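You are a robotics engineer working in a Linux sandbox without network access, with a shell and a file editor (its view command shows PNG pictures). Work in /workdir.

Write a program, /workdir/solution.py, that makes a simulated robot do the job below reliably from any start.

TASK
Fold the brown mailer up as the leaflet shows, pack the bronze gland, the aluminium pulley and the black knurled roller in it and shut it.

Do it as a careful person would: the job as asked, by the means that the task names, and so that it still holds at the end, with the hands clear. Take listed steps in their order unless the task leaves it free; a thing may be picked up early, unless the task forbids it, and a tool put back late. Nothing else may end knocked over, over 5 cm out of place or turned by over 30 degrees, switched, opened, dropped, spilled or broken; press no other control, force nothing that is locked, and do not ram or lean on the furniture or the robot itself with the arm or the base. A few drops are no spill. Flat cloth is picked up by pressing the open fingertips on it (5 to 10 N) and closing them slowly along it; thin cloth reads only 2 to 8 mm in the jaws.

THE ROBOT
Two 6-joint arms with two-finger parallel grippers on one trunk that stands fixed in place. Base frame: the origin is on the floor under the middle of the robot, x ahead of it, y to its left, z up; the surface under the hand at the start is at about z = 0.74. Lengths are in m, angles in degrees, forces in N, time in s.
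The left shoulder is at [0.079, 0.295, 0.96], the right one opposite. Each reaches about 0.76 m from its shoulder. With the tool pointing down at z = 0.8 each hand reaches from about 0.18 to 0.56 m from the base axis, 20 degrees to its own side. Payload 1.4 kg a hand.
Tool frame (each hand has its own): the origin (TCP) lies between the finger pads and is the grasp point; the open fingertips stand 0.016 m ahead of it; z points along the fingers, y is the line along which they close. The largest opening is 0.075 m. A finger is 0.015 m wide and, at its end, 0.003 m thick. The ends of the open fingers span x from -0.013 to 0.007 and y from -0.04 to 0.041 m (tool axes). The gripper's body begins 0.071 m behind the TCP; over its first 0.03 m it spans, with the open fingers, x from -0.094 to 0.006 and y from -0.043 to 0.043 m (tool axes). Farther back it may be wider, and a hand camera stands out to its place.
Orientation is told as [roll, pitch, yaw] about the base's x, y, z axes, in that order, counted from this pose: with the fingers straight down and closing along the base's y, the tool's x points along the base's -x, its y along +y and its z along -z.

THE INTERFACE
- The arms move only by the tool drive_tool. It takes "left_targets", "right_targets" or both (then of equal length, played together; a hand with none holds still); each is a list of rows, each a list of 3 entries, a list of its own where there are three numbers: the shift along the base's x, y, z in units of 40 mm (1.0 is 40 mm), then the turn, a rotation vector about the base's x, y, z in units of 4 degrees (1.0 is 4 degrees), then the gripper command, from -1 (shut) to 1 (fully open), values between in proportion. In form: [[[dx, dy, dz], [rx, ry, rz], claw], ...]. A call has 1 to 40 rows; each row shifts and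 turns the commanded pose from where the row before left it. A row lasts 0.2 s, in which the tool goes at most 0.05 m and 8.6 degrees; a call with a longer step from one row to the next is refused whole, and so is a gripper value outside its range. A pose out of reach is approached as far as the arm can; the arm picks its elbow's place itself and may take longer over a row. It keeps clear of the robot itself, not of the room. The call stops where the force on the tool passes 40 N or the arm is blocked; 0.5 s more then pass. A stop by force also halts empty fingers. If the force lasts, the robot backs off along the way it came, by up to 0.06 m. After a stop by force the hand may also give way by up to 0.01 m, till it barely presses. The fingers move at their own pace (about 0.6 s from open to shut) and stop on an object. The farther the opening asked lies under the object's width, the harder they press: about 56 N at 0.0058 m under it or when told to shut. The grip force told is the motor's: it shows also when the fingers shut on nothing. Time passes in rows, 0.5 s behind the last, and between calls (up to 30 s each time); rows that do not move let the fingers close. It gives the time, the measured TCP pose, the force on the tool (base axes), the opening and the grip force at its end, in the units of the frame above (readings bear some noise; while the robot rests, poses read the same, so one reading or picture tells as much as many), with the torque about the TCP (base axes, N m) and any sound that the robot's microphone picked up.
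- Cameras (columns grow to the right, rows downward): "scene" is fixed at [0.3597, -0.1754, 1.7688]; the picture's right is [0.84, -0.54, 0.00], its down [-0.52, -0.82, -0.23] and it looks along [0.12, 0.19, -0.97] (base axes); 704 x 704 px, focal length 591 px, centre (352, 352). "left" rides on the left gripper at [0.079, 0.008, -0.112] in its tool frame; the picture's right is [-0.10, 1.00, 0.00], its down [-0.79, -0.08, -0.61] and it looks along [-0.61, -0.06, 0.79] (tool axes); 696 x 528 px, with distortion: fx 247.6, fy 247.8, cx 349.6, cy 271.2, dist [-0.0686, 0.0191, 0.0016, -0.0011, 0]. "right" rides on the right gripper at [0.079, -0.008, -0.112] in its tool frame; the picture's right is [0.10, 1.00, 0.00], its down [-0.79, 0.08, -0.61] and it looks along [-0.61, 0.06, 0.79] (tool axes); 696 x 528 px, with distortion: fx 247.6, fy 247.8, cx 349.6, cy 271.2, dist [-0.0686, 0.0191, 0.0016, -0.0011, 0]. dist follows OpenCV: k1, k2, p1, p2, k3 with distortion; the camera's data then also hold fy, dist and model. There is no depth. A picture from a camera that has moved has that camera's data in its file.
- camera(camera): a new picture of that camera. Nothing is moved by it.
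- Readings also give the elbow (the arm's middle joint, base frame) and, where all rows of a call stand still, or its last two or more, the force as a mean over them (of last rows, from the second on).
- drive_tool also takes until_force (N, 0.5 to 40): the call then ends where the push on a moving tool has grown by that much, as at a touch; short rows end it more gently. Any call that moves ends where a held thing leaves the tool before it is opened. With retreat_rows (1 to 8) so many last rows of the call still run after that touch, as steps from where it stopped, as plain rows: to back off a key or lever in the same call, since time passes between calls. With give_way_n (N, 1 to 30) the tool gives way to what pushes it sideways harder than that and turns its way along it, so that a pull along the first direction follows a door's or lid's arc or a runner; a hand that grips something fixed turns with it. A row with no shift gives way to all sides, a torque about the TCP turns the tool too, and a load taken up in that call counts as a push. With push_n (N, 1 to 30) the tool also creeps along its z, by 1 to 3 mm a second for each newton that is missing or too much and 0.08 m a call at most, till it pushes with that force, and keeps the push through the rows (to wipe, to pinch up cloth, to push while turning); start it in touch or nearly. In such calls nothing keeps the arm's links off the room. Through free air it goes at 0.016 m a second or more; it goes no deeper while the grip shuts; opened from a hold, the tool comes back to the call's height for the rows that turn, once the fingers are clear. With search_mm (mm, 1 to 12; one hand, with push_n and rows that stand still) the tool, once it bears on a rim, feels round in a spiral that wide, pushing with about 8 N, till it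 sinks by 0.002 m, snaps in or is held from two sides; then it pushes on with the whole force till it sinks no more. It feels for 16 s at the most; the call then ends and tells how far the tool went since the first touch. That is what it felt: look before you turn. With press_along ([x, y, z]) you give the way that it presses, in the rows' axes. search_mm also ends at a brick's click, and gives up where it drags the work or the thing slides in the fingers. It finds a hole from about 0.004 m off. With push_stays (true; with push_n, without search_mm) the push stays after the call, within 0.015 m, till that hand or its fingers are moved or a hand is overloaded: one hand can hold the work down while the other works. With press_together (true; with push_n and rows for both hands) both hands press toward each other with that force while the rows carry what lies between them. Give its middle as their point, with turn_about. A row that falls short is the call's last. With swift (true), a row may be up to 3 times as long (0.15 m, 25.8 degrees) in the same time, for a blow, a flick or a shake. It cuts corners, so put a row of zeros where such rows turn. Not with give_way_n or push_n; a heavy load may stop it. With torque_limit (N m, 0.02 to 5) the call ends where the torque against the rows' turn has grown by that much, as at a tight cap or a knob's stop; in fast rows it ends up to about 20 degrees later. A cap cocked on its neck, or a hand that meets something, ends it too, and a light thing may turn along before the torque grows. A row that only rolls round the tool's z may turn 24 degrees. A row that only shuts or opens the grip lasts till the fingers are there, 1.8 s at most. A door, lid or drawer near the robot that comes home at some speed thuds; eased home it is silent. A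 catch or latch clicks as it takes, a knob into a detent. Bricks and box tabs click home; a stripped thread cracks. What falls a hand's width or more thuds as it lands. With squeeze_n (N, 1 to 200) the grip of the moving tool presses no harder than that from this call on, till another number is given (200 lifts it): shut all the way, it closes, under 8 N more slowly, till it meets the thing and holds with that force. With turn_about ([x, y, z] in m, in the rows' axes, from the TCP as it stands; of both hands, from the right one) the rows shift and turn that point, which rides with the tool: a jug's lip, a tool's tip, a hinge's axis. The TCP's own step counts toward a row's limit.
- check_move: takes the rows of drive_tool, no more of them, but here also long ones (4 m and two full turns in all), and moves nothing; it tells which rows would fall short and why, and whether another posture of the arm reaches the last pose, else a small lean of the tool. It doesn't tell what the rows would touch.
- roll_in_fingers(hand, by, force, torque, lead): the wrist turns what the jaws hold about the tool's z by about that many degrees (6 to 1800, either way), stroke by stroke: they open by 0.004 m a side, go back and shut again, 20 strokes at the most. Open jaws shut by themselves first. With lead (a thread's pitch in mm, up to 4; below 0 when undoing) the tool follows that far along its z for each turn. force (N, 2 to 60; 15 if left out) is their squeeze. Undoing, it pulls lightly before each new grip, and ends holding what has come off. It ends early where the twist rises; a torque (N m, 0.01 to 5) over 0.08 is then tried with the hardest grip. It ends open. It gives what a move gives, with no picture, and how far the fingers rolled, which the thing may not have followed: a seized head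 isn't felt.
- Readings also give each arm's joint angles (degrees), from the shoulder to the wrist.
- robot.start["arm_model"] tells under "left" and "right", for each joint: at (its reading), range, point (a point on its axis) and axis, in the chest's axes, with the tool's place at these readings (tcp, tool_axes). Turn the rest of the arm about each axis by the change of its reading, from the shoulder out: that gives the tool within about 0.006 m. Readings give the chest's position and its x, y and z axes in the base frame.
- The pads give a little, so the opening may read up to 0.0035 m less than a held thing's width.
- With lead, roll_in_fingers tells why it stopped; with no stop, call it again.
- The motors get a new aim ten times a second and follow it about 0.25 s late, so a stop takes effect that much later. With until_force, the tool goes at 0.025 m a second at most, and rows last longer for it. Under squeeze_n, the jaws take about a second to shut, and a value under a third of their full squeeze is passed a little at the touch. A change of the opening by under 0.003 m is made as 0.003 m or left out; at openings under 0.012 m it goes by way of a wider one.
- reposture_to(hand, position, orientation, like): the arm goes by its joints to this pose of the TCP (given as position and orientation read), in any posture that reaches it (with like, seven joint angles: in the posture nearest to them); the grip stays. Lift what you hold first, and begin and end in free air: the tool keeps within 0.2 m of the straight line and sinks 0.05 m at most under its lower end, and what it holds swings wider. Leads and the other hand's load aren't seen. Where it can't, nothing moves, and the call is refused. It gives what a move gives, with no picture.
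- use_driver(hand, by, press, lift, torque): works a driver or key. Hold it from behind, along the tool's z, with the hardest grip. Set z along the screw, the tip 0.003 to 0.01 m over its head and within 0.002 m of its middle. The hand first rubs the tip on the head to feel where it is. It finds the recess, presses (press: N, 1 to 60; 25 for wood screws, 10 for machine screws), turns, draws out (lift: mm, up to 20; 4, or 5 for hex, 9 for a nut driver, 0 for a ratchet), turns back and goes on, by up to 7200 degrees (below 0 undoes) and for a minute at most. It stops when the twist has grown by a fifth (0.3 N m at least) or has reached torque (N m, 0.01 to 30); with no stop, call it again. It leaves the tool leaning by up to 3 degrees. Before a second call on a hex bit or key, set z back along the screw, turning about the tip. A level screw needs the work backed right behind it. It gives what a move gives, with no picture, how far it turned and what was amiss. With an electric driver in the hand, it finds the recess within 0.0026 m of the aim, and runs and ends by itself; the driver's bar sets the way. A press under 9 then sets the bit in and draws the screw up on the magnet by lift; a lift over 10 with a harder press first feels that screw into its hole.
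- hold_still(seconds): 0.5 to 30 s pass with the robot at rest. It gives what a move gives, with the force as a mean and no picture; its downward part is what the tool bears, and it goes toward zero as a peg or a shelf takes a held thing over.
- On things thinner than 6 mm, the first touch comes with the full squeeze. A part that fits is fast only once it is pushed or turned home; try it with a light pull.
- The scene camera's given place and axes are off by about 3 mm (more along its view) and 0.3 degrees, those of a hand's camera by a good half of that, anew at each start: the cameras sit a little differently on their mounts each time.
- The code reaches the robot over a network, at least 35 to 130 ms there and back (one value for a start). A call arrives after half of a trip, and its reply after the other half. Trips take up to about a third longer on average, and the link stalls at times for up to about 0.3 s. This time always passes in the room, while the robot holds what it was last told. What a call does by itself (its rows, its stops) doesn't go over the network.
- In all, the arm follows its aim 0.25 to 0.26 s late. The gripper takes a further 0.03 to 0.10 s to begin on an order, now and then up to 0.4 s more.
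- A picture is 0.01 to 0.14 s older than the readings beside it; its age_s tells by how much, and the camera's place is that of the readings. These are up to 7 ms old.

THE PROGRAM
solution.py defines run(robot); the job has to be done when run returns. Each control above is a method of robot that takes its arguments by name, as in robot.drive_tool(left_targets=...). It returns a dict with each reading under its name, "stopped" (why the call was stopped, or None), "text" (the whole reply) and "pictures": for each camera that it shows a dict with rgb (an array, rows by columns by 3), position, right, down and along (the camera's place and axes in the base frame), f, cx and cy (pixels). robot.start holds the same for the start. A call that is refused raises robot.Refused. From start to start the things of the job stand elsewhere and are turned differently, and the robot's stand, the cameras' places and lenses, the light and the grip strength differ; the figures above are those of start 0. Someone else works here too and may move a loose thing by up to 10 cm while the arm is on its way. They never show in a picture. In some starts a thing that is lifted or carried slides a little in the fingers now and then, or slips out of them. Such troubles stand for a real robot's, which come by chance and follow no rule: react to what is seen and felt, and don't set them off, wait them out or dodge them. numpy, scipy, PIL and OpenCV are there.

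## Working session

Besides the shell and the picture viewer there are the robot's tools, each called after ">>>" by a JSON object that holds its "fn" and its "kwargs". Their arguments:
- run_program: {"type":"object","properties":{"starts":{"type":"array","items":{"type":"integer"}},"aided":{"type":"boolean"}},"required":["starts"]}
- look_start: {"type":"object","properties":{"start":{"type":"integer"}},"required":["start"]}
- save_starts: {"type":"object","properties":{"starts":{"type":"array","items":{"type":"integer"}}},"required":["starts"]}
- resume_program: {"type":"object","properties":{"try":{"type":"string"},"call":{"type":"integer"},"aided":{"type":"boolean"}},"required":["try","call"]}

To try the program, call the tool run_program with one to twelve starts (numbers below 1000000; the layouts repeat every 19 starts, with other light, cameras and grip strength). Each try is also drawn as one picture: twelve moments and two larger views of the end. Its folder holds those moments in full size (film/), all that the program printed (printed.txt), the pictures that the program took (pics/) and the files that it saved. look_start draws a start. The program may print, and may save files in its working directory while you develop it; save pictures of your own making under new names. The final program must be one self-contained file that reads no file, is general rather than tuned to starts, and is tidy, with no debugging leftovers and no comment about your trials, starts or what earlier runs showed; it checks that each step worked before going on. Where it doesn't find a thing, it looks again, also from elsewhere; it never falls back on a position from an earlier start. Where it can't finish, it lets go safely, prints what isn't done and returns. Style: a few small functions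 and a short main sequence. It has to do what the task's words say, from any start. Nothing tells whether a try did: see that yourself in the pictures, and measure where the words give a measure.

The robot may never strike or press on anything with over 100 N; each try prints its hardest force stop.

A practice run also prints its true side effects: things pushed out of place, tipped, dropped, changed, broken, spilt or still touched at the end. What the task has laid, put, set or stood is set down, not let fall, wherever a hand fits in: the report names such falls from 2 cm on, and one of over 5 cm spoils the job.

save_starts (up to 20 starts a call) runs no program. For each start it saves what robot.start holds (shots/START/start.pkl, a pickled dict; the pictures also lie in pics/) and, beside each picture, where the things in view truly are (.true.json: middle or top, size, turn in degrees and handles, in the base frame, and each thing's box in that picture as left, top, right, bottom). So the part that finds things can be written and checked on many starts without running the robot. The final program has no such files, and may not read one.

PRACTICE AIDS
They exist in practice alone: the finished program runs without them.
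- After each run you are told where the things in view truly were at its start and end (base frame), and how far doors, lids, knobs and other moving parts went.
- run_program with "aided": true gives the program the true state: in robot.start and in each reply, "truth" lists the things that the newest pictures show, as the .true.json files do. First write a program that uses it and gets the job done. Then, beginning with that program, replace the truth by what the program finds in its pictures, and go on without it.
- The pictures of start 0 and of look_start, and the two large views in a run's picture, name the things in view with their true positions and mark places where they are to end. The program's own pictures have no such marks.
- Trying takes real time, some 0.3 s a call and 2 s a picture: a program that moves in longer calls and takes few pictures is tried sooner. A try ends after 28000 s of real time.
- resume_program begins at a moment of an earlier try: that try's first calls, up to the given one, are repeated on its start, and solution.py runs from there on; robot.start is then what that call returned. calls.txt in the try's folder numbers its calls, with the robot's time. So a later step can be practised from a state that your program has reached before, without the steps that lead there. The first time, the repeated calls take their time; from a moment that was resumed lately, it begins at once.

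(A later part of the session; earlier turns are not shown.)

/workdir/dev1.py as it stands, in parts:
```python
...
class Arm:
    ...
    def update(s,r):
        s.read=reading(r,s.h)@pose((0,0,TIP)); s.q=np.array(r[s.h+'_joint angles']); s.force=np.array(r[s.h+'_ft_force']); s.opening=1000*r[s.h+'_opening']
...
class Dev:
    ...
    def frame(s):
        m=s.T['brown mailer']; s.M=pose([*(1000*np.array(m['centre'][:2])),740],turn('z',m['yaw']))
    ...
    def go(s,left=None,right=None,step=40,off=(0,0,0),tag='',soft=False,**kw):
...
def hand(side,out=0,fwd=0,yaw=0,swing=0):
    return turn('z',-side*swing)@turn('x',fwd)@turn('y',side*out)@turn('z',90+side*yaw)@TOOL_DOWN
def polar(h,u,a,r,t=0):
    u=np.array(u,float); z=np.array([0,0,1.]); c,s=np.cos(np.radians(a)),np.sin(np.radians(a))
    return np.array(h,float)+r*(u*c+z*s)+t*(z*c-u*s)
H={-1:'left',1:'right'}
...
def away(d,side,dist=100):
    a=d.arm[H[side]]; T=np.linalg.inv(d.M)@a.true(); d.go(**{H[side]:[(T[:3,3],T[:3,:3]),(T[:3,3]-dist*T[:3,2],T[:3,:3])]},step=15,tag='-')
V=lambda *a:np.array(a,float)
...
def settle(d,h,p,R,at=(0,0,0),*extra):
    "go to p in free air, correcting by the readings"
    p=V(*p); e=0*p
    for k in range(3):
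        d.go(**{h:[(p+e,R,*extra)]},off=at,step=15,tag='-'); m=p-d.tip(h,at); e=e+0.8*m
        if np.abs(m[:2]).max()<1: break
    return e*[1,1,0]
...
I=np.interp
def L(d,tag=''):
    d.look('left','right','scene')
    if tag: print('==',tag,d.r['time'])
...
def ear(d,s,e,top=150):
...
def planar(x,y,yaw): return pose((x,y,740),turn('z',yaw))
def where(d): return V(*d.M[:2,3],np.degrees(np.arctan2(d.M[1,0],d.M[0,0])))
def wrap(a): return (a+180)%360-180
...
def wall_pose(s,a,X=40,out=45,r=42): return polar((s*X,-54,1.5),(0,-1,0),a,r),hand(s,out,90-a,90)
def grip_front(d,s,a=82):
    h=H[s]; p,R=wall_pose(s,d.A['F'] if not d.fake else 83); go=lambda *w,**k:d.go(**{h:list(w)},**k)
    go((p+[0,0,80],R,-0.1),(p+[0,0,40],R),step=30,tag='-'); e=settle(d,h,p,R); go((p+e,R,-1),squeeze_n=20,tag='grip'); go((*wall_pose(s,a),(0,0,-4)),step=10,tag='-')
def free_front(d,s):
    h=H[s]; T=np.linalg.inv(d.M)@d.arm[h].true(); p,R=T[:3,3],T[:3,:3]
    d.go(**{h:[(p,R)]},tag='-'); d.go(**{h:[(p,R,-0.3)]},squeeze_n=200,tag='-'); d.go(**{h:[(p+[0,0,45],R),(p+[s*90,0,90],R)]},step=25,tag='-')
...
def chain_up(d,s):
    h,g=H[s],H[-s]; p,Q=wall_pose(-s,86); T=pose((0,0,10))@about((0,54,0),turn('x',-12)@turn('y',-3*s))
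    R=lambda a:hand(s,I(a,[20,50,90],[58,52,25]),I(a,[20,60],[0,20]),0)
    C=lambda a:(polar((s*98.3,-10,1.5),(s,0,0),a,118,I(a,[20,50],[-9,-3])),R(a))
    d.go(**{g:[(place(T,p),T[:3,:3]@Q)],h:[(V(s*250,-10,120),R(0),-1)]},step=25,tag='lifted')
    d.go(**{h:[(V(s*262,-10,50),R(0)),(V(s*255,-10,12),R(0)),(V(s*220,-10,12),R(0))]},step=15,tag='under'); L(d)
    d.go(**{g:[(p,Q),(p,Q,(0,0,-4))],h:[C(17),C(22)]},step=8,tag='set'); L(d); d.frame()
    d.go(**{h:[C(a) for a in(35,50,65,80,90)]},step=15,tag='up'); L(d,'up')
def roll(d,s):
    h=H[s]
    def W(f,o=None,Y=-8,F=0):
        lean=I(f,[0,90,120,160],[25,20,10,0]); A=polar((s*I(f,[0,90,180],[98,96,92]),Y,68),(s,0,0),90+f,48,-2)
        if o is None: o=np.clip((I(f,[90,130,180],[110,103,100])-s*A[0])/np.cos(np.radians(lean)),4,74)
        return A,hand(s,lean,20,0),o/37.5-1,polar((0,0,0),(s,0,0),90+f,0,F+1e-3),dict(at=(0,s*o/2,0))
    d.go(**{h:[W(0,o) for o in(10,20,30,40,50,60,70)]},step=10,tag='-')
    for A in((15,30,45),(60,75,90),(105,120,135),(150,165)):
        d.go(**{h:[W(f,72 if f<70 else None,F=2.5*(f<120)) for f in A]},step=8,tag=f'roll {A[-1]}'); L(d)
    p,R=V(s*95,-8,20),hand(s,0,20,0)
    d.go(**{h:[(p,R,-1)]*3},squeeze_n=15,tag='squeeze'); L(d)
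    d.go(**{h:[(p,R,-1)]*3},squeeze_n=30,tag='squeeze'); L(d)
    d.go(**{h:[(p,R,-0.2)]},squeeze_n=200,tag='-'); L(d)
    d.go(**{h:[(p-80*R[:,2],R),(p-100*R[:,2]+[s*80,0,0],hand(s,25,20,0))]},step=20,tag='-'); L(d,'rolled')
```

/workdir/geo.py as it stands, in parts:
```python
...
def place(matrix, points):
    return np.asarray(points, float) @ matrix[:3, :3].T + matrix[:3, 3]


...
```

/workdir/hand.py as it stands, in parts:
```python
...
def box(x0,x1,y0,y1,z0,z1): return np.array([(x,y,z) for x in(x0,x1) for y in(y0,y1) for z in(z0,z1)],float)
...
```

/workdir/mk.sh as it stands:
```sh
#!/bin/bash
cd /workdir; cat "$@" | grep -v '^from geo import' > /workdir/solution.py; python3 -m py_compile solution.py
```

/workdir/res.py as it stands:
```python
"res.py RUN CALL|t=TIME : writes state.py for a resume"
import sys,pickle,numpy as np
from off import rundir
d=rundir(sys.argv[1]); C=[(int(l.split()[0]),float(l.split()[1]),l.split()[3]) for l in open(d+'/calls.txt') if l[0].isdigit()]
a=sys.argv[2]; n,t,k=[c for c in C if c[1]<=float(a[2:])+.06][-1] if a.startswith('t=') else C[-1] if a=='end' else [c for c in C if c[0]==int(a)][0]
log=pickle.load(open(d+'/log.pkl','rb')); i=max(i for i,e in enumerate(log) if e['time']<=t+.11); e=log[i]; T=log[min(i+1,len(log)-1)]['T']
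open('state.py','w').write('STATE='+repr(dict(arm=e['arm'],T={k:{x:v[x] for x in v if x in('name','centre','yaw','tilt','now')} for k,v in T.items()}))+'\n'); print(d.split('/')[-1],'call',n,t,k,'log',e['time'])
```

>>> {"fn": "resume_program", "kwargs": {"try": "048_start10", "call": 251, "aided": true}}

```text
start 10: the program ran to its end; ended at 324 s after 27 calls; force stops 0; side effects: parts mailer front is still touched; picture: runs/049_start10/film.png
truly, at the start (base frame, m): brown mailer middle [0.371, 0.037, 0.741], turned -101.0 degrees; bronze gland middle [0.336, 0.265, 0.748], turned -47.0 degrees; brown mailer inside top [0.375, 0.036, 0.743], turned -101.0 degrees; aluminium pulley middle [0.535, 0.243, 0.748], turned -148.0 degrees; black knurled roller middle [0.556, -0.235, 0.748], turned 101.0 degrees; brown mailer right outer wall middle [0.346, -0.092, 0.741], turned to -0.0 degrees (shut 90.0, open 0.0); brown mailer left front ear middle [0.31, 0.17, 0.741], turned to -0.0 degrees (shut 90.0, open 0.0); brown mailer right wall top middle [0.339, -0.128, 0.741], turned to 0.0 degrees (shut 90.0, open 0.0); brown mailer left outer wall middle [0.397, 0.166, 0.741], turned to -0.0 degrees (shut 90.0, open 0.0); brown mailer left wall top middle [0.404, 0.201, 0.741], turned to 0.0 degrees (shut 90.0, open 0.0); brown mailer right front ear middle [0.265, -0.064, 0.741], turned to -0.0 degrees (shut 90.0, open 0.0); brown mailer right inner wall middle [0.333, -0.163, 0.741], turned to 0.0 degrees (shut 90.0, open 0.0); brown mailer left inner wall middle [0.41, 0.236, 0.741], turned to 0.0 degrees (shut 90.0, open 0.0); brown mailer right back ear middle [0.433, -0.096, 0.741], turned to 0.0 degrees (shut 90.0, open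 0.0); brown mailer left back ear middle [0.478, 0.137, 0.741], turned to 0.0 degrees (shut 90.0, open 0.0); brown mailer front wall middle [0.286, 0.053, 0.741], turned to 0.0 degrees (shut 90.0, open 0.0)
truly, at the end (base frame, m): brown mailer middle [0.372, 0.029, 0.745], turned -94.0 degrees; bronze gland middle [0.351, 0.442, 0.748], turned -15.0 degrees; brown mailer inside top [0.376, 0.029, 0.747], turned -94.0 degrees; aluminium pulley middle [0.453, 0.438, 0.748], turned -122.0 degrees; black knurled roller middle [0.386, -0.437, 0.748], turned 72.0 degrees; brown mailer front wall middle [0.316, 0.035, 0.778], turned to 86.6 degrees (shut 90.0, open 0.0); brown mailer left front ear middle [0.327, 0.153, 0.772], turned to 3.1 degrees (shut 90.0, open 0.0); brown mailer right wall top middle [0.361, -0.108, 0.805], turned to 32.1 degrees (shut 90.0, open 0.0); brown mailer right inner wall middle [0.364, -0.079, 0.822], turned to 70.7 degrees (shut 90.0, open 0.0); brown mailer left outer wall middle [0.382, 0.16, 0.741], turned to 2.2 degrees (shut 90.0, open 0.0); brown mailer left back ear middle [0.421, 0.13, 0.778], turned to 72.0 degrees (shut 90.0, open 0.0); brown mailer right outer wall middle [0.363, -0.088, 0.776], turned to 50.8 degrees (shut 90.0, open 0.0); brown mailer right front ear middle [0.332, -0.064, 0.782], turned to 83.7 degrees (shut 90.0, open 0.0); brown mailer back wall middle [0.436, 0.026, 0.777], turned to 72.8 degrees (shut 90.0, open 0.0); brown mailer left wall top middle [0.385, 0.197, 0.742], turned to 1.0 degrees (shut 90.0, open 0.0); brown mailer right back ear middle [0.405, -0.073, 0.786], turned to 75.1 degrees (shut 90.0, open 0.0)
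truly, parts that move: brown mailer right outer wall turns from 90 (shut) to 0 (open) degrees: -0 at the start, -0 to 90.5 on the way, 50.8 at the end; brown mailer left front ear turns from 90 (shut) to 0 (open) degrees: -0 at the start, -0 to 3.2 on the way, 3.1 at the end; brown mailer right wall top turns from 90 (shut) to 0 (open) degrees: 0 at the start, 0 to 62.5 on the way, 32.1 at the end; brown mailer left outer wall turns from 90 (shut) to 0 (open) degrees: -0 at the start, -0 to 2.7 on the way, 2.2 at the end; brown mailer left wall top turns from 90 (shut) to 0 (open) degrees: 0 at the start, 0 to 1.1 on the way, 1 at the end; brown mailer right front ear turns from 90 (shut) to 0 (open) degrees: -0 at the start, -0 to 141.5 on the way, 83.7 at the end; brown mailer right inner wall turns from 90 (shut) to 0 (open) degrees: 0 at the start, 0 to 124.4 on the way, 70.7 at the end; brown mailer left inner wall turns from 90 (shut) to 0 (open) degrees: 0 at the start, 0 to 0.1 on the way, 0.1 at the end
  LOOK [0. 0.] -93.0 tilt 0 B=72 F=86 lbe=72 lfe=3 rbe=89 rfe=89 riw=112 row=89 rwt=44
[87.8 -1.1 37.9] 24.0
squeeze 8 r [88.5 -0.9 36.6] F[ 2.5 -2.7 12.3] o25
None 11.8
  LOOK [0. 0.] -93.0 tilt 0 B=73 F=86 lbe=72 lfe=3 rbe=89 rfe=89 riw=111 row=89 rwt=44
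squeeze 15 r [88.5 -0.9 36.6] F[ 1.5 -2.3 10.7] o25
None 11.9
  LOOK [0. 0.] -93.0 tilt 0 B=73 F=86 lbe=72 lfe=3 rbe=89 rfe=89 riw=111 row=89 rwt=44
squeeze 30 r [89.7 -1.2 36.3] F[ 2.3 -3.7 11.9] o21
None 25.7
  LOOK [0. 0.] -93.0 tilt 0 B=73 F=86 lbe=72 lfe=3 rbe=89 rfe=90 riw=115 row=90 rwt=44
squeeze 56 r [94.1 -1.4 35. ] F[ 2.  -0.8  7.5] o9
None 45.9
  LOOK [0. 0.] -93.0 tilt 0 B=74 F=86 lbe=72 lfe=3 rbe=90 rfe=90 riw=124 row=90 rwt=54
  GAP right [ -6.9 -10.6 -17.8] [ 1.5 -2.  -3.2]
  LOOK [-0.  1.] -93.0 tilt 0 B=74 F=86 lbe=72 lfe=3 rbe=89 rfe=89 riw=115 row=90 rwt=37
  LOOK [ 9. -5.] -94.0 tilt 2 B=73 F=87 lbe=72 lfe=3 low=2 lwt=1 rbe=75 rfe=84 riw=71 row=51 rwt=32
== rolled 323.7
```

```bash
cd /workdir
python3 - <<'E'
s=open('dev1.py').read()
i=s.index('def roll(d,s):')
s=s[:i]+'''def lid_rod(s,a,X=60,r=130): return polar((s*X,54,1.5),(0,1,0),a,r,-6),hand(s,62,0,0,I(a,[45,100],[15,-5]))
def roll(d,s,help=True):
    h,g=H[s],H[-s]
    def W(f,o=None,Y=-5,F=0):
        lean=I(f,[0,90,120,160],[25,20,10,0]); A=polar((s*I(f,[0,90,180],[98,96,92]),Y,68),(s,0,0),90+f,48,-2)
        if o is None: o=np.clip((I(f,[90,130,180],[110,103,100])-s*A[0])/np.cos(np.radians(lean)),4,74)
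        return A,hand(s,lean,28,0),o/37.5-1,polar((0,0,0),(s,0,0),90+f,0,F+1e-3),dict(at=(0,s*o/2,0))
    def part(A):
        d.go(**{h:[W(f,72 if f<70 else None,F=2.5*(f<130)) for f in A]},step=8,tag=f'roll {A[-1]}',soft=True); L(d)
        if d.r['stopped']: print(d.r['stopped'])
    d.go(**{h:[W(0,o) for o in(10,20,30,40,50,60,70)]},step=10,tag='-')
    part((15,30,45,60,75,90)); part((105,120))
    if help:
        free_front(d,-s); L(d); b=d.A['B'] if not d.fake else 72
        d.go(**{g:[(V(-s*220,60,160),lid_rod(-s,60)[1],-1),lid_rod(-s,b-14,190),lid_rod(-s,b-14)]},step=25,tag='-')
        d.go(**{g:[lid_rod(-s,a) for a in(75,85,92)]},step=10,tag='upright'); L(d)
    part((135,150))
    p,R=V(s*95,-5,20),hand(s,0,28,0)
    for n in(8,15,30,56):
        d.go(**{h:[(p,R,-1)]*3},squeeze_n=n,tag=f'squeeze {n}',soft=True); print(d.r['stopped'],d.r[h+'_grip_force']); L(d)
        if 'click' in d.r['text']: break
    d.go(**{h:[(p+[0,0,10],R,-0.2)]},squeeze_n=200,tag='-'); L(d)
    d.go(**{h:[(p-80*R[:,2],R),(p-100*R[:,2]+[s*80,0,0],hand(s,25,20,0))]},step=20,tag='-'); L(d,'rolled')
    if help: d.go(**{g:[lid_rod(-s,a) for a in(80,68)]+[lid_rod(-s,68,190)]},step=15,tag='-'); L(d)
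'''
open('dev1.py','w').write(s)
E
cat > e.py <<'E'
def run(robot):
    d=Dev(robot,10); s=1; h='right'
    if d.fake: d.T['brown mailer'].update(centre=[.377,.033,.741],yaw=-95); d.frame(); grip_front(d,-1); chain_up(d,1)
    L(d); d.frame(); roll(d,1)
E
python3 res.py 048 t=300.8; ./mk.sh geo.py fit0.py cal.py dev1.py state.py e.py; python3 dry.py 10
```

```text
048_start10 call 231 300.8 drive_tool log 300.8
dry ok 24 calls 48 s
```

>>> {"fn": "resume_program", "kwargs": {"try": "048_start10", "call": 231, "aided": true}}

```text
start 10: the program ran to its end; ended at 339 s after 55 calls; force stops 0; side effects: parts mailer right side is still touched; parts mailer right inner is still touched; parts mailer left inner is still touched; picture: runs/050_start10/film.png
truly, at the start (base frame, m): brown mailer middle [0.371, 0.037, 0.741], turned -101.0 degrees; bronze gland middle [0.336, 0.265, 0.748], turned -47.0 degrees; brown mailer inside top [0.375, 0.036, 0.743], turned -101.0 degrees; aluminium pulley middle [0.535, 0.243, 0.748], turned -148.0 degrees; black knurled roller middle [0.556, -0.235, 0.748], turned 101.0 degrees; brown mailer right outer wall middle [0.346, -0.092, 0.741], turned to -0.0 degrees (shut 90.0, open 0.0); brown mailer left front ear middle [0.31, 0.17, 0.741], turned to -0.0 degrees (shut 90.0, open 0.0); brown mailer right wall top middle [0.339, -0.128, 0.741], turned to 0.0 degrees (shut 90.0, open 0.0); brown mailer left outer wall middle [0.397, 0.166, 0.741], turned to -0.0 degrees (shut 90.0, open 0.0); brown mailer left wall top middle [0.404, 0.201, 0.741], turned to 0.0 degrees (shut 90.0, open 0.0); brown mailer right front ear middle [0.265, -0.064, 0.741], turned to -0.0 degrees (shut 90.0, open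 0.0); brown mailer right inner wall middle [0.333, -0.163, 0.741], turned to 0.0 degrees (shut 90.0, open 0.0); brown mailer left inner wall middle [0.41, 0.236, 0.741], turned to 0.0 degrees (shut 90.0, open 0.0); brown mailer right back ear middle [0.433, -0.096, 0.741], turned to 0.0 degrees (shut 90.0, open 0.0); brown mailer left back ear middle [0.478, 0.137, 0.741], turned to 0.0 degrees (shut 90.0, open 0.0); brown mailer front wall middle [0.286, 0.053, 0.741], turned to 0.0 degrees (shut 90.0, open 0.0)
truly, at the end (base frame, m): brown mailer middle [0.272, -0.061, 0.806], turned -71.0 degrees; bronze gland middle [0.351, 0.442, 0.748], turned -15.0 degrees; brown mailer inside top [0.276, -0.059, 0.805], turned -71.0 degrees; aluminium pulley middle [0.453, 0.438, 0.748], turned -122.0 degrees; black knurled roller middle [0.386, -0.437, 0.748], turned 72.0 degrees; brown mailer right front ear middle [0.294, -0.149, 0.862], turned to 89.1 degrees (shut 90.0, open 0.0); brown mailer right outer wall middle [0.322, -0.146, 0.84], turned to 88.4 degrees (shut 90.0, open 0.0); brown mailer right inner wall middle [0.321, -0.124, 0.846], turned to 102.8 degrees (shut 90.0, open 0.0); brown mailer right wall top middle [0.341, -0.135, 0.868], turned to 47.7 degrees (shut 90.0, open 0.0); brown mailer front wall middle [0.244, -0.065, 0.867], turned to 80.9 degrees (shut 90.0, open 0.0); brown mailer right lid wing middle [0.428, -0.12, 0.865], turned to 0.2 degrees (shut 90.0, open 0.0); brown mailer back wall middle [0.335, -0.039, 0.797], turned to 80.8 degrees (shut 90.0, open 0.0); brown mailer lid middle [0.392, -0.015, 0.856], turned to 0.3 degrees (shut 90.0, open 0.0); brown mailer left lid wing middle [0.355, 0.09, 0.848], turned to 1.4 degrees (shut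 90.0, open 0.0); brown mailer left back ear middle [0.286, 0.053, 0.804], turned to 71.9 degrees (shut 90.0, open 0.0); brown mailer tuck flap middle [0.445, 0.008, 0.913], turned to 0.0 degrees (shut 90.0, open 0.0)
truly, parts that move: brown mailer right outer wall turns from 90 (shut) to 0 (open) degrees: -0 at the start, -0 to 90.3 on the way, 88.4 at the end; brown mailer left front ear turns from 90 (shut) to 0 (open) degrees: -0 at the start, -0 to 3.2 on the way, 3.1 at the end; brown mailer right wall top turns from 90 (shut) to 0 (open) degrees: 0 at the start, 0 to 62.9 on the way, 47.7 at the end; brown mailer left outer wall turns from 90 (shut) to 0 (open) degrees: -0 at the start, -0 to 2.7 on the way, 0.1 at the end; brown mailer left wall top turns from 90 (shut) to 0 (open) degrees: 0 at the start, 0 to 1.1 on the way, 1.1 at the end; brown mailer right front ear turns from 90 (shut) to 0 (open) degrees: -0 at the start, -0 to 141.5 on the way, 89.1 at the end; brown mailer right inner wall turns from 90 (shut) to 0 (open) degrees: 0 at the start, 0 to 118 on the way, 102.8 at the end; brown mailer left inner wall turns from 90 (shut) to 0 (open) degrees: 0 at the start, 0 to 0.1 on the way, 0.1 at the end
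  LOOK [-0.  0.] -93.0 tilt 0 B=72 F=86 lbe=72 lfe=3 rbe=86 rfe=88 riw=6 row=80 rwt=9
roll 90 r [86.6 -2.1 58.3] F[ 1.1 -0.5  2.3] o67
  LOOK [-0.  0.] -93.0 tilt 0 B=72 F=86 lbe=72 lfe=3 rbe=98 rfe=90 riw=40 row=90 rwt=63
roll 120 r [83.1 -3.  42. ] F[ 0.5 -0.1  3. ] o54
  LOOK [-0.  0.] -93.0 tilt 0 B=72 F=86 lbe=72 lfe=3 rbe=89 rfe=89 riw=72 row=88 rwt=59
  LOOK [-0.  0.] -93.0 tilt 0 B=72 F=86 lbe=72 lfe=3 rbe=89 rfe=89 riw=73 row=88 rwt=58
upright l [-60.5  56.8 130.4] F[-0.6  0.5 -0.3] o0
  LOOK [ 11. -18.] -82.0 tilt 0 B=78 F=85 lbe=72 llw=2 Lid=2 rbe=89 rfe=89 riw=76 row=87 rwt=57
roll 150 r [85.9 -3.9 29.9] F[ 0.4 -0.3  2.1] o34
  LOOK [  1. -17.] -82.0 tilt 0 B=79 F=85 lbe=72 llw=1 Lid=1 rbe=89 rfe=89 riw=92 row=89 rwt=61
squeeze 8 r [92.  -3.9 24.7] F[ 1.6 -1.2  2.4] o22
None 1.4
  LOOK [ -0. -17.] -83.0 tilt 0 B=80 F=85 lbe=72 llw=1 Lid=2 rbe=90 rfe=90 riw=109 row=90 rwt=63
squeeze 15 r [93.8 -4.9 24. ] F[ 1.2 -0.2  2.5] o10
None 14.3
  LOOK [ -2. -15.] -86.0 tilt 0 B=80 F=85 lbe=72 llw=1 Lid=5 rbe=90 rfe=90 riw=118 row=90 rwt=62
squeeze 30 r [93.9 -6.  23.8] F[ 0.7 -1.   3.1] o9
None 33.5
  LOOK [ -2. -11.] -89.0 tilt 0 B=81 F=85 lbe=72 llw=1 Lid=7 rbe=90 rfe=90 riw=118 row=90 rwt=62
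squeeze 56 r [93.9 -6.  23.8] F[ 0.8 -1.3  3. ] o9
None 33.5
  LOOK [ -2. -11.] -89.0 tilt 0 B=81 F=85 lbe=72 llw=1 Lid=7 rbe=90 rfe=90 riw=118 row=90 rwt=62
  LOOK [  8. -18.] -86.0 tilt 1 B=81 F=85 lbe=72 llw=1 rbe=89 rfe=89 riw=107 row=89 rwt=52
  LOOK [ 103. -100.] -71.0 tilt 37 B=81 F=81 lbe=72 lfe=3 llw=1 rbe=89 rfe=89 riw=103 row=88 rwt=48
== rolled 335.2
  LOOK [ 103. -100.] -71.0 tilt 37 B=81 F=81 lbe=72 lfe=3 llw=1 rfe=89 riw=103 row=88 rwt=48
```

```bash
cd /workdir
python3 - <<'E'
s=open('dev1.py').read()
i=s.index('def lid_rod(')
s=s[:i]+'''def lid_pose(s,a,back=0):
    R=hand(s,72,a-90,90); return polar((s*75,54,1.5),(0,1,0),a,118)-back*R[:,2],R
def grip_lid(d,s,to=90):
    h=H[s]; b=d.A['B'] if not d.fake else 72; go=lambda *w,**k:d.go(**{h:list(w)},**k)
    go((*lid_pose(s,b,110),0.5),step=30,tag='-'); go(lid_pose(s,b,40),step=25,tag='-'); p,R=lid_pose(s,b); e=settle(d,h,p,R); go((p+e,R,-1),squeeze_n=25,tag='grip lid')
    go(*[(*lid_pose(s,a),(0,0,-5)) for a in np.linspace(b,to,4)],step=10,tag='upright'); L(d)
def free_lid(d,s,b=88):
    h=H[s]; go=lambda *w,**k:d.go(**{h:list(w)},**k)
    go(lid_pose(s,b),tag='-'); go((*lid_pose(s,b),0.7),squeeze_n=200,tag='-'); go(lid_pose(s,b-4,110),step=25,tag='-')
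def roll(d,s):
    h,g=H[s],H[-s]
    def W(f,o=None,Y=-5,F=0):
        lean=I(f,[0,90,120,160],[25,20,10,0]); A=polar((s*I(f,[0,90,180],[98,96,92]),Y,68),(s,0,0),90+f,I(f,[30,75,105,150],[48,27,27,48]),-2)
        if o is None: o=np.clip((I(f,[90,130,180],[112,103,100])-s*A[0])/np.cos(np.radians(lean)),4,74)
        return A,hand(s,lean,28,0),o/37.5-1,polar((0,0,0),(s,0,0),90+f,0,F+1e-3),dict(at=(0,s*o/2,0))
    def part(A,F):
        d.go(**{h:[W(f,50 if f<130 else None,F=F) for f in A]},step=8,tag=f'roll {A[-1]}',soft=True); L(d)
        if d.r['stopped']: print(d.r['stopped'])
    d.go(**{h:[W(0,o) for o in(10,20,30,40,50)]},step=10,tag='-')
    part((15,30,45),2.5); part((60,75,90),4); part((105,120),4.5); part((135,150),2.5)
    p,R=V(s*95,-5,20),hand(s,0,28,0)
    for n in(8,15,30,56):
        d.go(**{h:[(p,R,-1)]*3},squeeze_n=n,tag=f'squeeze {n}',soft=True); print(d.r['stopped'],d.r[h+'_grip_force']); L(d)
        if 'click' in d.r['text']: break
    d.go(**{h:[(p+[0,0,10],R,0.3)]},squeeze_n=200,tag='-'); L(d)
    d.go(**{h:[(p-80*R[:,2],R),(p-100*R[:,2]+[s*80,0,0],hand(s,25,20,0))]},step=20,tag='-'); L(d,'rolled')
'''
open('dev1.py','w').write(s)
E
cat > e.py <<'E'
def run(robot):
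    d=Dev(robot,10); s=1; h='right'
    if d.fake: d.T['brown mailer'].update(centre=[.377,.033,.741],yaw=-95); d.frame(); grip_front(d,-1); chain_up(d,1)
    L(d); d.frame(); d.go(right=[(polar((98.3,-10,1.5),(1,0,0),48,118,-3),hand(1,52,20,0))],step=15,tag='-')
    free_front(d,-1); L(d); d.frame(); grip_lid(d,-1); d.frame()
    d.go(right=[(polar((98.3,-10,1.5),(1,0,0),a,118,-3),hand(1,I(a,[50,90],[52,25]),28,0)) for a in(60,75,90)],step=15,tag='up')
    roll(d,1); free_lid(d,-1); L(d)
E
./mk.sh geo.py fit0.py cal.py dev1.py state.py e.py; python3 dry.py 10
```

```text
dry ok 32 calls 53 scall 13 e.py:[5, -22, -23]  l UNREACH=-136@6/6 J4
call 14 e.py:[5, -22, -23]  l UNREACH=-121@1/3 J4
call 15 e.py:[5, -22, -151]  l J4=0@1/3
call 32 e.py:[7, -18, -19]  l UNREACH=-43@5/5 J4
```

```bash
cd /workdir; cat >> dev1.py <<'E'
def haul(d,s,goal,a=86):
    h=H[s]; p,R=wall_pose(s,a); now=where(d); e=V(*goal)-now; e[2]=wrap(e[2]); W=[np.linalg.inv(d.M)@planar(*(now+e*t)) for t in np.linspace(0,1,2+int(abs(e[2])/12))[1:]]
    d.go(**{h:[(place(T,p),T[:3,:3]@R) for T in W]},step=20,tag='-')
    if d.fake: d.T['brown mailer'].update(centre=[goal[0]/1000,goal[1]/1000,.741],yaw=goal[2])
    L(d); d.frame(); print('at',where(d))
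E
cat > e.py <<'E'
def run(robot):
    d=Dev(robot,10); s=1; h='right'
    if d.fake: d.T['brown mailer'].update(centre=[.377,.033,.741],yaw=-95); d.frame(); grip_front(d,-1); chain_up(d,1)
    C=lambda a,r=118:(polar((98.3,-5,1.5),(1,0,0),a,r,-3),hand(1,I(a,[30,50,90],[52,45,25]),28,0))
    L(d); d.frame(); d.go(right=[C(70),C(50),C(30),(V(300,-30,90),C(30)[1])],step=20,tag='-')
    haul(d,-1,(355,-50,-90)); free_front(d,-1); L(d); d.frame(); grip_lid(d,-1); d.frame()
    d.go(right=[C(25,150)]+[C(a) for a in(25,45,60,75,90)],step=15,tag='up'); L(d)
    roll(d,1); free_lid(d,-1); L(d)
E
./mk.sh geo.py fit0.py cal.py dev1.py state.py e.py; python3 dry.py 10
```

```text
dry ok 33 calls 58 scall 9 e.py:[5]  r keepout=-1@15/15 cam
call 23 e.py:[8, -12, -15]  r keepout=4@4/4 cam
call 24 e.py:[8, -12, -15]  r keepout=5@1/5 cam
call 30 e.py:[8, -6]  r keepout=4@4/9 cam
```

```bash
cd /workdir; sed -i 's/V(300,-30,90)/V(300,0,90)/; s/(355,-50,-90)/(365,-50,-90)/' e.py; ./mk.sh geo.py fit0.py cal.py dev1.py state.py e.py; python3 dry.py 10
```

```text
dry ok 33 calls 58 s
```

>>> {"fn": "resume_program", "kwargs": {"try": "048_start10", "call": 231, "aided": true}}

```text
start 10: the program ran to its end; ended at 351 s after 74 calls; force stops 0; side effects: none; picture: runs/051_start10/film.png
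truly, at the start (base frame, m): brown mailer middle [0.371, 0.037, 0.741], turned -101.0 degrees; bronze gland middle [0.336, 0.265, 0.748], turned -47.0 degrees; brown mailer inside top [0.375, 0.036, 0.743], turned -101.0 degrees; aluminium pulley middle [0.535, 0.243, 0.748], turned -148.0 degrees; black knurled roller middle [0.556, -0.235, 0.748], turned 101.0 degrees; brown mailer right outer wall middle [0.346, -0.092, 0.741], turned to -0.0 degrees (shut 90.0, open 0.0); brown mailer left front ear middle [0.31, 0.17, 0.741], turned to -0.0 degrees (shut 90.0, open 0.0); brown mailer right wall top middle [0.339, -0.128, 0.741], turned to 0.0 degrees (shut 90.0, open 0.0); brown mailer left outer wall middle [0.397, 0.166, 0.741], turned to -0.0 degrees (shut 90.0, open 0.0); brown mailer left wall top middle [0.404, 0.201, 0.741], turned to 0.0 degrees (shut 90.0, open 0.0); brown mailer right front ear middle [0.265, -0.064, 0.741], turned to -0.0 degrees (shut 90.0, open 0.0); brown mailer right inner wall middle [0.333, -0.163, 0.741], turned to 0.0 degrees (shut 90.0, open 0.0); brown mailer left inner wall middle [0.41, 0.236, 0.741], turned to 0.0 degrees (shut 90.0, open 0.0); brown mailer right back ear middle [0.433, -0.096, 0.741], turned to 0.0 degrees (shut 90.0, open 0.0); brown mailer left back ear middle [0.478, 0.137, 0.741], turned to 0.0 degrees (shut 90.0, open 0.0); brown mailer front wall middle [0.286, 0.053, 0.741], turned to 0.0 degrees (shut 90.0, open 0.0)
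truly, at the end (base frame, m): brown mailer middle [0.348, -0.065, 0.742], turned -78.0 degrees; bronze gland middle [0.351, 0.442, 0.748], turned -15.0 degrees; brown mailer inside top [0.352, -0.064, 0.743], turned -78.0 degrees; aluminium pulley middle [0.453, 0.438, 0.748], turned -122.0 degrees; black knurled roller middle [0.386, -0.437, 0.748], turned 72.0 degrees; brown mailer left lid wing middle [0.406, 0.062, 0.856], turned to 0.2 degrees (shut 90.0, open 0.0); brown mailer right inner wall middle [0.371, -0.174, 0.811], turned to 68.8 degrees (shut 90.0, open 0.0); brown mailer right wall top middle [0.378, -0.203, 0.795], turned to 39.1 degrees (shut 90.0, open 0.0); brown mailer right front ear middle [0.332, -0.171, 0.777], turned to 76.9 degrees (shut 90.0, open 0.0); brown mailer right outer wall middle [0.373, -0.182, 0.767], turned to 49.1 degrees (shut 90.0, open 0.0); brown mailer right back ear middle [0.408, -0.155, 0.778], turned to 75.1 degrees (shut 90.0, open 0.0); brown mailer left back ear middle [0.365, 0.044, 0.778], turned to 72.0 degrees (shut 90.0, open 0.0); brown mailer right lid wing middle [0.453, -0.156, 0.856], turned to 0.2 degrees (shut 90.0, open 0.0); brown mailer front wall middle [0.289, -0.077, 0.774], turned to 78.8 degrees (shut 90.0, open 0.0); brown mailer left inner wall middle [0.305, 0.134, 0.742], turned to 0.0 degrees (shut 90.0, open 0.0); brown mailer left wall top middle [0.312, 0.099, 0.742], turned to 0.6 degrees (shut 90.0, open 0.0)
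truly, parts that move: brown mailer right outer wall turns from 90 (shut) to 0 (open) degrees: -0 at the start, -0 to 90.4 on the way, 49.1 at the end; brown mailer left front ear turns from 90 (shut) to 0 (open) degrees: -0 at the start, -0 to 3.1 on the way, 3.1 at the end; brown mailer right wall top turns from 90 (shut) to 0 (open) degrees: 0 at the start, 0 to 77.1 on the way, 39.1 at the end; brown mailer left outer wall turns from 90 (shut) to 0 (open) degrees: -0 at the start, -0 to 0.9 on the way, -0 at the end; brown mailer left wall top turns from 90 (shut) to 0 (open) degrees: 0 at the start, 0 to 1.1 on the way, 0.6 at the end; brown mailer right front ear turns from 90 (shut) to 0 (open) degrees: -0 at the start, -0 to 90.8 on the way, 76.9 at the end; brown mailer right inner wall turns from 90 (shut) to 0 (open) degrees: 0 at the start, 0 to 121.9 on the way, 68.8 at the end; brown mailer left inner wall turns from 90 (shut) to 0 (open) degrees: 0 at the start, 0 to 0.1 on the way, 0 at the end
  LOOK [-0.  0.] -93.0 tilt 0 B=72 F=86 lbe=72 lfe=3 lwt=1 rbe=86 rfe=88 riw=6 row=80 rwt=9
  LOOK [ 86. -10.] -90.0 tilt 1 B=70 F=85 lbe=72 lfe=3 rbe=75 rfe=77 riw=1 row=32 rwt=3
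at [363. -48. -90.]
  LOOK [0. 1.] -89.0 tilt 0 lbe=72 lfe=3 llw=1 rbe=75 rfe=73 riw=1 row=31 rwt=3
grip lid l [-74.6  91.2 110.2] F[-0.2  1.4 -1. ] o41
upright l [-84.6  45.8  90.8] F[0.  0.7 0.3] o3
  LOOK [  2. -13.] -86.0 tilt 0 B=83 lbe=72 lfe=3 Lid=2 rfe=73 riw=1 row=31 rwt=3
up r [107.3  -6.  115.9] F[ 1.   1.2 -1.3] o0
  LOOK [-1. -1.] -87.0 tilt 0 B=83 lbe=72 Lid=2 rbe=88 rfe=87 riw=4 row=82 rwt=7
roll 45 r [89.9 -1.  93.5] F[ 1.3 -1.2  2.4] o50
  LOOK [-2. -2.] -88.0 tilt 0 B=83 lbe=72 llw=2 Lid=2 rbe=90 rfe=91 riw=14 row=90 rwt=32
roll 90 r [92.6 -3.1 63.3] F[-0.2  0.1  5.6] o50
  LOOK [-2. -2.] -88.0 tilt 0 B=83 F=77 lbe=72 llw=2 Lid=2 rfe=88 riw=19 row=85 rwt=77
roll 120 r [96.  -6.2 46.3] F[-0.7  0.2  4.6] o50
  LOOK [-2. -2.] -88.0 tilt 0 B=83 F=77 lbe=72 llw=2 Lid=2 rfe=89 riw=77 row=88 rwt=65
roll 150 r [89.1 -4.4 27.8] F[-0.4 -0.6  3. ] o34
  LOOK [ 1. -3.] -87.0 tilt 0 B=83 F=77 lbe=72 Lid=2 rfe=89 riw=94 row=89 rwt=60
squeeze 8 r [90.  -2.4 24.1] F[ 0.3 -0.9  1.1] o24
None 4.9
  LOOK [ 1. -2.] -86.0 tilt 0 B=83 F=77 lbe=72 Lid=2 rfe=89 riw=107 row=89 rwt=58
squeeze 15 r [93.8 -1.8 24. ] F[1.3 0.1 2.8] o17
None 9.6
  LOOK [ 1. -2.] -86.0 tilt 0 B=83 F=78 lbe=72 Lid=2 rfe=89 riw=114 row=90 rwt=56
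squeeze 30 r [97.3 -1.8 23.5] F[ 1.7 -1.5  3.2] o8
None 36.3
  LOOK [ 1. -2.] -86.0 tilt 0 B=83 F=78 lbe=72 Lid=2 rfe=90 riw=122 row=90 rwt=58
squeeze 56 r [96.4 -2.1 23.7] F[ 0.1 -0.2  3. ] o8
None 36.3
  LOOK [ 1. -2.] -86.0 tilt 0 B=83 F=79 lbe=72 Lid=2 rfe=90 riw=122 row=90 rwt=58
  LOOK [ 2. -1.] -86.0 tilt 0 B=83 F=79 lbe=72 Lid=2 rfe=89 riw=102 row=89 rwt=50
  LOOK [ 1. -3.] -86.0 tilt 0 B=83 lbe=72 lfe=3 Lid=2 rfe=77 riw=69 row=50 rwt=39
== rolled 346.4
  LOOK [15. -4.] -78.0 tilt 0 F=79 lbe=72 rbe=75 rfe=77 riw=69 row=49 rwt=39
```

```bash
cd /workdir
cat >> dev1.py <<'E'
def clamp(d,s):
    "hand s clamps both ears on its side while the other hand sets the walls upright"
    h,g=H[s],H[-s]; R=hand(s,0,28,0); p=V(s*96,2,3); go=lambda *w,**k:d.go(**{h:list(w)},**k); F=(0,0,-16)
    go((p+[0,-25,110],R,0.3),(p+[0,-8,50],R),step=30,tag='-'); p=p+settle(d,h,p+[0,0,7],R); go((p,R),(p,R,F),step=12,tag='press'); L(d); d.frame()
    C=lambda a,X=20:(polar((-s*X,54,1.5),(0,1,0),a,150,-6),hand(-s,62,0,0,I(a,[45,100],[15,0]))); b=d.A['B'] if not d.fake else 68
    d.go(**{g:[(V(-s*220,70,190),C(55)[1],-1),C(b-12,170),C(b-12)]},step=30,tag='-'); d.go(**{g:[C(a) for a in(70,80,88,94)]},step=12,tag='back'); L(d)
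    go((p,R,-1,F),squeeze_n=12,tag='clamp'); L(d)
    d.go(**{g:[C(86),C(84,190),(V(-s*150,-60,170),hand(-s,35,20,60))]},step=25,tag='-'); L(d)
    Q=hand(-s,35,20,90); P=lambda a:polar((-s*25,-54,1.5),(0,-1,0),a,50,-4)
    d.go(**{g:[(P(65)+[0,0,60],Q),(P(65),Q)]},step=25,tag='-'); d.go(**{g:[(P(80),Q),(P(90),Q,(0,4,0))]},step=8,tag='front'); L(d)
    d.go(**{g:[(P(70),Q),(P(70)+[-s*40,0,80],Q)]},step=20,tag='-'); L(d,'clamped'); d.frame()
def unclamp(d,s):
    h=H[s]; R=hand(s,0,28,0); p=V(s*96,2,6); d.go(**{h:[(p,R)]},tag='-'); d.go(**{h:[(p,R,0.3)]},squeeze_n=200,tag='-'); d.go(**{h:[(p+[0,-30,110],R)]},step=20,tag='-')
def chain_arc(s,a,r=118): return polar((s*98.3,-5,1.5),(s,0,0),a,r,-3),hand(s,I(a,[30,50,90],[52,45,25]),I(a,[20,60],[10,28]),0)
E
cat > e.py <<'E'
def run(robot):
    d=Dev(robot,10); s=1; h='right'
    if d.fake: d.T['brown mailer'].update(centre=[.377,.033,.741],yaw=-95)
    L(d); d.frame()
    d.go(left=[(V(-200,-30,150),hand(-1,40,0,90))],right=[(V(150,-40,130),hand(1,40,0,90))],tag='-')
    grip_front(d,1); ear(d,-1,'front'); d.frame(); free_front(d,1)
    grip_front(d,-1); ear(d,1,'front'); d.frame(); chain_up(d,1); C=lambda *a:chain_arc(1,*a)
    d.go(right=[C(70),C(50),C(30),(V(280,0,110),C(30)[1])],step=20,tag='-'); d.go(left=[(*wall_pose(-1,92),(0,0,-4))],tag='-')
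    free_front(d,-1); L(d,'chain'); d.frame(); clamp(d,-1)
    d.go(right=[(V(280,0,150),C(30)[1]),C(20,160)]+[C(a) for a in(22,45,60,75,90)],step=18,tag='up'); L(d,'up')
    roll(d,1); unclamp(d,-1); L(d)
E
python3 res.py 047 end; ./mk.sh geo.py fit0.py cal.py dev1.py state.py e.py; python3 dry.py 10
```

```text
047_start10 call 191 261.2 camera log 260.7
dry ok 54 calls 105 scall 37 e.py:[9, -5]  r keepout=-4@7/9 j4
call 38 e.py:[9, -5]  r keepout=1@1/7 j4
call 39 e.py:[9, -4]  r keepout=-8@8/8 j4
call 40 e.py:[10]  r keepout=1@1/33 j4
```

```bash
cd /workdir; sed -i 's/Q=hand(-s,35,20,90); P=/Q=hand(-s,45,10,90); P=/; s/hand(-s,35,20,60))\]/hand(-s,45,10,60))]/' dev1.py; ./mk.sh geo.py fit0.py cal.py dev1.py state.py e.py; python3 dry.py 10
```

```text
dry ok 54 calls 104 s
```

>>> {"fn": "resume_program", "kwargs": {"try": "047_start10", "call": 191, "aided": true}}

```text
start 10: the program ran to its end; ended at 387 s after 144 calls; force stops 0; side effects: none; picture: runs/052_start10/film.png
truly, at the start (base frame, m): brown mailer middle [0.371, 0.037, 0.741], turned -101.0 degrees; bronze gland middle [0.336, 0.265, 0.748], turned -47.0 degrees; brown mailer inside top [0.375, 0.036, 0.743], turned -101.0 degrees; aluminium pulley middle [0.535, 0.243, 0.748], turned -148.0 degrees; black knurled roller middle [0.556, -0.235, 0.748], turned 101.0 degrees; brown mailer right outer wall middle [0.346, -0.092, 0.741], turned to -0.0 degrees (shut 90.0, open 0.0); brown mailer left front ear middle [0.31, 0.17, 0.741], turned to -0.0 degrees (shut 90.0, open 0.0); brown mailer right wall top middle [0.339, -0.128, 0.741], turned to 0.0 degrees (shut 90.0, open 0.0); brown mailer left outer wall middle [0.397, 0.166, 0.741], turned to -0.0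 degrees (shut 90.0, open 0.0); brown mailer left wall top middle [0.404, 0.201, 0.741], turned to 0.0 degrees (shut 90.0, open 0.0); brown mailer right front ear middle [0.265, -0.064, 0.741], turned to -0.0 degrees (shut 90.0, open 0.0); brown mailer right inner wall middle [0.333, -0.163, 0.741], turned to 0.0 degrees (shut 90.0, open 0.0); brown mailer left inner wall middle [0.41, 0.236, 0.741], turned to 0.0 degrees (shut 90.0, open 0.0); brown mailer right back ear middle [0.433, -0.096, 0.741], turned to 0.0 degrees (shut 90.0, open 0.0); brown mailer left back ear middle [0.478, 0.137, 0.741], turned to 0.0 degrees (shut 90.0, open 0.0); brown mailer front wall middle [0.286, 0.053, 0.741], turned to 0.0 degrees (shut 90.0, open 0.0)
truly, at the end (base frame, m): brown mailer middle [0.391, 0.034, 0.741], turned -89.0 degrees; bronze gland middle [0.351, 0.442, 0.748], turned -15.0 degrees; brown mailer inside top [0.395, 0.035, 0.743], turned -89.0 degrees; aluminium pulley middle [0.453, 0.438, 0.748], turned -122.0 degrees; black knurled roller middle [0.386, -0.437, 0.748], turned 72.0 degrees; brown mailer left front ear middle [0.352, 0.136, 0.776], turned to 72.4 degrees (shut 90.0, open 0.0); brown mailer right wall top middle [0.394, -0.106, 0.796], turned to 43.7 degrees (shut 90.0, open 0.0); brown mailer right inner wall middle [0.393, -0.076, 0.812], turned to 62.8 degrees (shut 90.0, open 0.0); brown mailer left back ear middle [0.426, 0.137, 0.777], turned to 72.3 degrees (shut 90.0, open 0.0); brown mailer left lid wing middle [0.464, 0.147, 0.858], turned to -0.6 degrees (shut 90.0, open 0.0); brown mailer right front ear middle [0.357, -0.066, 0.776], turned to 79.0 degrees (shut 90.0, open 0.0); brown mailer right outer wall middle [0.393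, -0.085, 0.767], turned to 49.9 degrees (shut 90.0, open 0.0); brown mailer left outer wall middle [0.388, 0.166, 0.741], turned to -0.0 degrees (shut 90.0, open 0.0); brown mailer front wall middle [0.332, 0.033, 0.774], turned to 81.1 degrees (shut 90.0, open 0.0); brown mailer left wall top middle [0.388, 0.202, 0.742], turned to 1.0 degrees (shut 90.0, open 0.0); brown mailer lid middle [0.466, 0.036, 0.858], turned to 1.0 degrees (shut 90.0, open 0.0)
truly, parts that move: brown mailer right outer wall turns from 90 (shut) to 0 (open) degrees: -0 at the start, -0 to 90.4 on the way, 49.9 at the end; brown mailer left front ear turns from 90 (shut) to 0 (open) degrees: -0 at the start, -0 to 140.8 on the way, 72.4 at the end; brown mailer right wall top turns from 90 (shut) to 0 (open) degrees: 0 at the start, 0 to 84.9 on the way, 43.7 at the end; brown mailer left outer wall turns from 90 (shut) to 0 (open) degrees: -0 at the start, -0 to 2.9 on the way, -0 at the end; brown mailer left wall top turns from 90 (shut) to 0 (open) degrees: 0 at the start, 0 to 1.1 on the way, 1 at the end; brown mailer right front ear turns from 90 (shut) to 0 (open) degrees: -0 at the start, -0 to 143.9 on the way, 79 at the end; brown mailer right inner wall turns from 90 (shut) to 0 (open) degrees: 0 at the start, 0 to 110.6 on the way, 62.8 at the end; brown mailer left inner wall turns from 90 (shut) to 0 (open) degrees: 0 at the start, 0 to 0.1 on the way, 0.1 at the end
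LOOK [-0.  1.] -94.0 tilt 0 B=64 F=86 lbe=72 lfe=72 lwt=1 rbe=85 rfe=88 riw=6 row=81 rwt=7
== up 313.0
  LOOK [-0.  1.] -94.0 tilt 0 F=84 lbe=72 lfe=72 llw=1 lwt=1 rbe=75 rfe=74 riw=1 row=32 rwt=1
== chain 321.4
press l [-96.2  -1.1   4.3] F[ 0.  -0.7 17.5] o48
  LOOK [-0.  0.] -94.0 tilt 0 B=64 F=84 lbe=72 lfe=72 llw=1 lwt=1 riw=1 row=32 rwt=1
back r [ 20.8  60.6 148.8] F[-0.6  3.7 -1.1] o0
  LOOK [-0.  0.] -94.0 tilt 0 B=88 F=84 lbe=72 lfe=72 lwt=1 Lid=6 rbe=74 rlw=2
clamp l [-96.8   0.    4.7] F[-1.3 -3.2 20.2] o3
  LOOK [ 1. -3.] -95.0 tilt 0 B=88 F=81 lbe=88 lfe=89 lwt=1 Lid=5 rlw=2
  LOOK [ 1. -3.] -95.0 tilt 0 B=88 F=81 lbe=88 lfe=89 lwt=1 Lid=1 rfe=74 rlw=2
front r [ 31.2 -54.   46.8] F[ 0.7 -4.7  1. ] o0
  LOOK [1. 8.] -90.0 tilt 0 B=88 F=81 lbe=89 lfe=88 lwt=1 rbe=75 rfe=74 row=19
  LOOK [1. 8.] -90.0 tilt 0 B=88 F=81 lbe=89 lfe=88 lwt=1 Lid=1 rfe=74 rlw=2
== clamped 353.2
up r [106.4  -3.9 118.1] F[ 2.8 -2.1 -0.4] o0
  LOOK [0. 0.] -90.0 tilt 0 lbe=89 lfe=88 lwt=1 rbe=88 rfe=87 riw=4 rlw=2 row=80 rwt=12
== up 361.2
roll 45 r [87.1 -0.4 94.3] F[ 1.5 -0.8  2.8] o50
  LOOK [0. 0.] -90.0 tilt 0 lbe=89 lfe=88 lwt=1 rbe=90 rfe=90 riw=13 rlw=2 row=90 rwt=37
roll 90 r [92.5 -2.8 63.3] F[ 0.3 -0.5  5.2] o50
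  LOOK [0. 0.] -90.0 tilt 0 lbe=89 lfe=88 lwt=1 rbe=89 rfe=88 riw=14 rlw=2 row=83 rwt=85
roll 120 r [95.7 -4.7 47.1] F[-1.3  0.1  1.1] o50
  LOOK [0. 0.] -90.0 tilt 0 F=81 lbe=89 lfe=88 lwt=1 rfe=89 riw=73 rlw=2 row=87 rwt=65
roll 150 r [91.3 -5.7 26.1] F[-0.1 -0.2  1.8] o35
  LOOK [0. 0.] -90.0 tilt 0 F=81 lbe=89 lfe=88 lwt=1 rfe=89 riw=83 rlw=2 row=89 rwt=78
squeeze 8 r [92. -2. 24.] F[ 1.6 -2.6  3.1] o19
None 5.1
  LOOK [0. 0.] -90.0 tilt 0 F=81 lbe=89 lfe=88 lwt=1 rbe=90 rfe=91 riw=96 row=90 rwt=75
squeeze 15 r [94.2 -2.8 24. ] F[0.3 0.5 3.5] o9
None 25.1
  LOOK [0. 0.] -90.0 tilt 0 F=82 lbe=89 lfe=88 lwt=1 rbe=90 rfe=90 riw=110 row=90 rwt=70
squeeze 30 r [94.6 -2.8 23.8] F[ 0.7 -0.7  1.6] o9
None 37.5
  LOOK [0. 0.] -90.0 tilt 0 F=82 lbe=89 lfe=88 lwt=1 rbe=90 rfe=90 riw=111 row=90 rwt=70
squeeze 56 r [94.5 -2.8 23.8] F[ 0.6 -0.5  2.2] o9
None 37.2
  LOOK [0. 0.] -90.0 tilt 0 F=82 lbe=89 lfe=88 lwt=1 rbe=90 rfe=90 riw=111 row=90 rwt=69
  LOOK [0. 0.] -90.0 tilt 0 F=82 lbe=89 lfe=88 lwt=1 rfe=89 riw=93 rlw=2 row=89 rwt=64
  LOOK [0. 0.] -90.0 tilt 0 B=87 F=82 lbe=89 lfe=88 lwt=1 rfe=80 riw=63 rwt=44
== rolled 382.6
  GAP left [-0.3 -2.9  5.4] [-2.7  2.2 -2.2]
  LOOK [-2.  2.] -89.0 tilt 0 F=81 lbe=72 lfe=72 lwt=1 Lid=1 rfe=79 riw=63 row=50 rwt=44
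```

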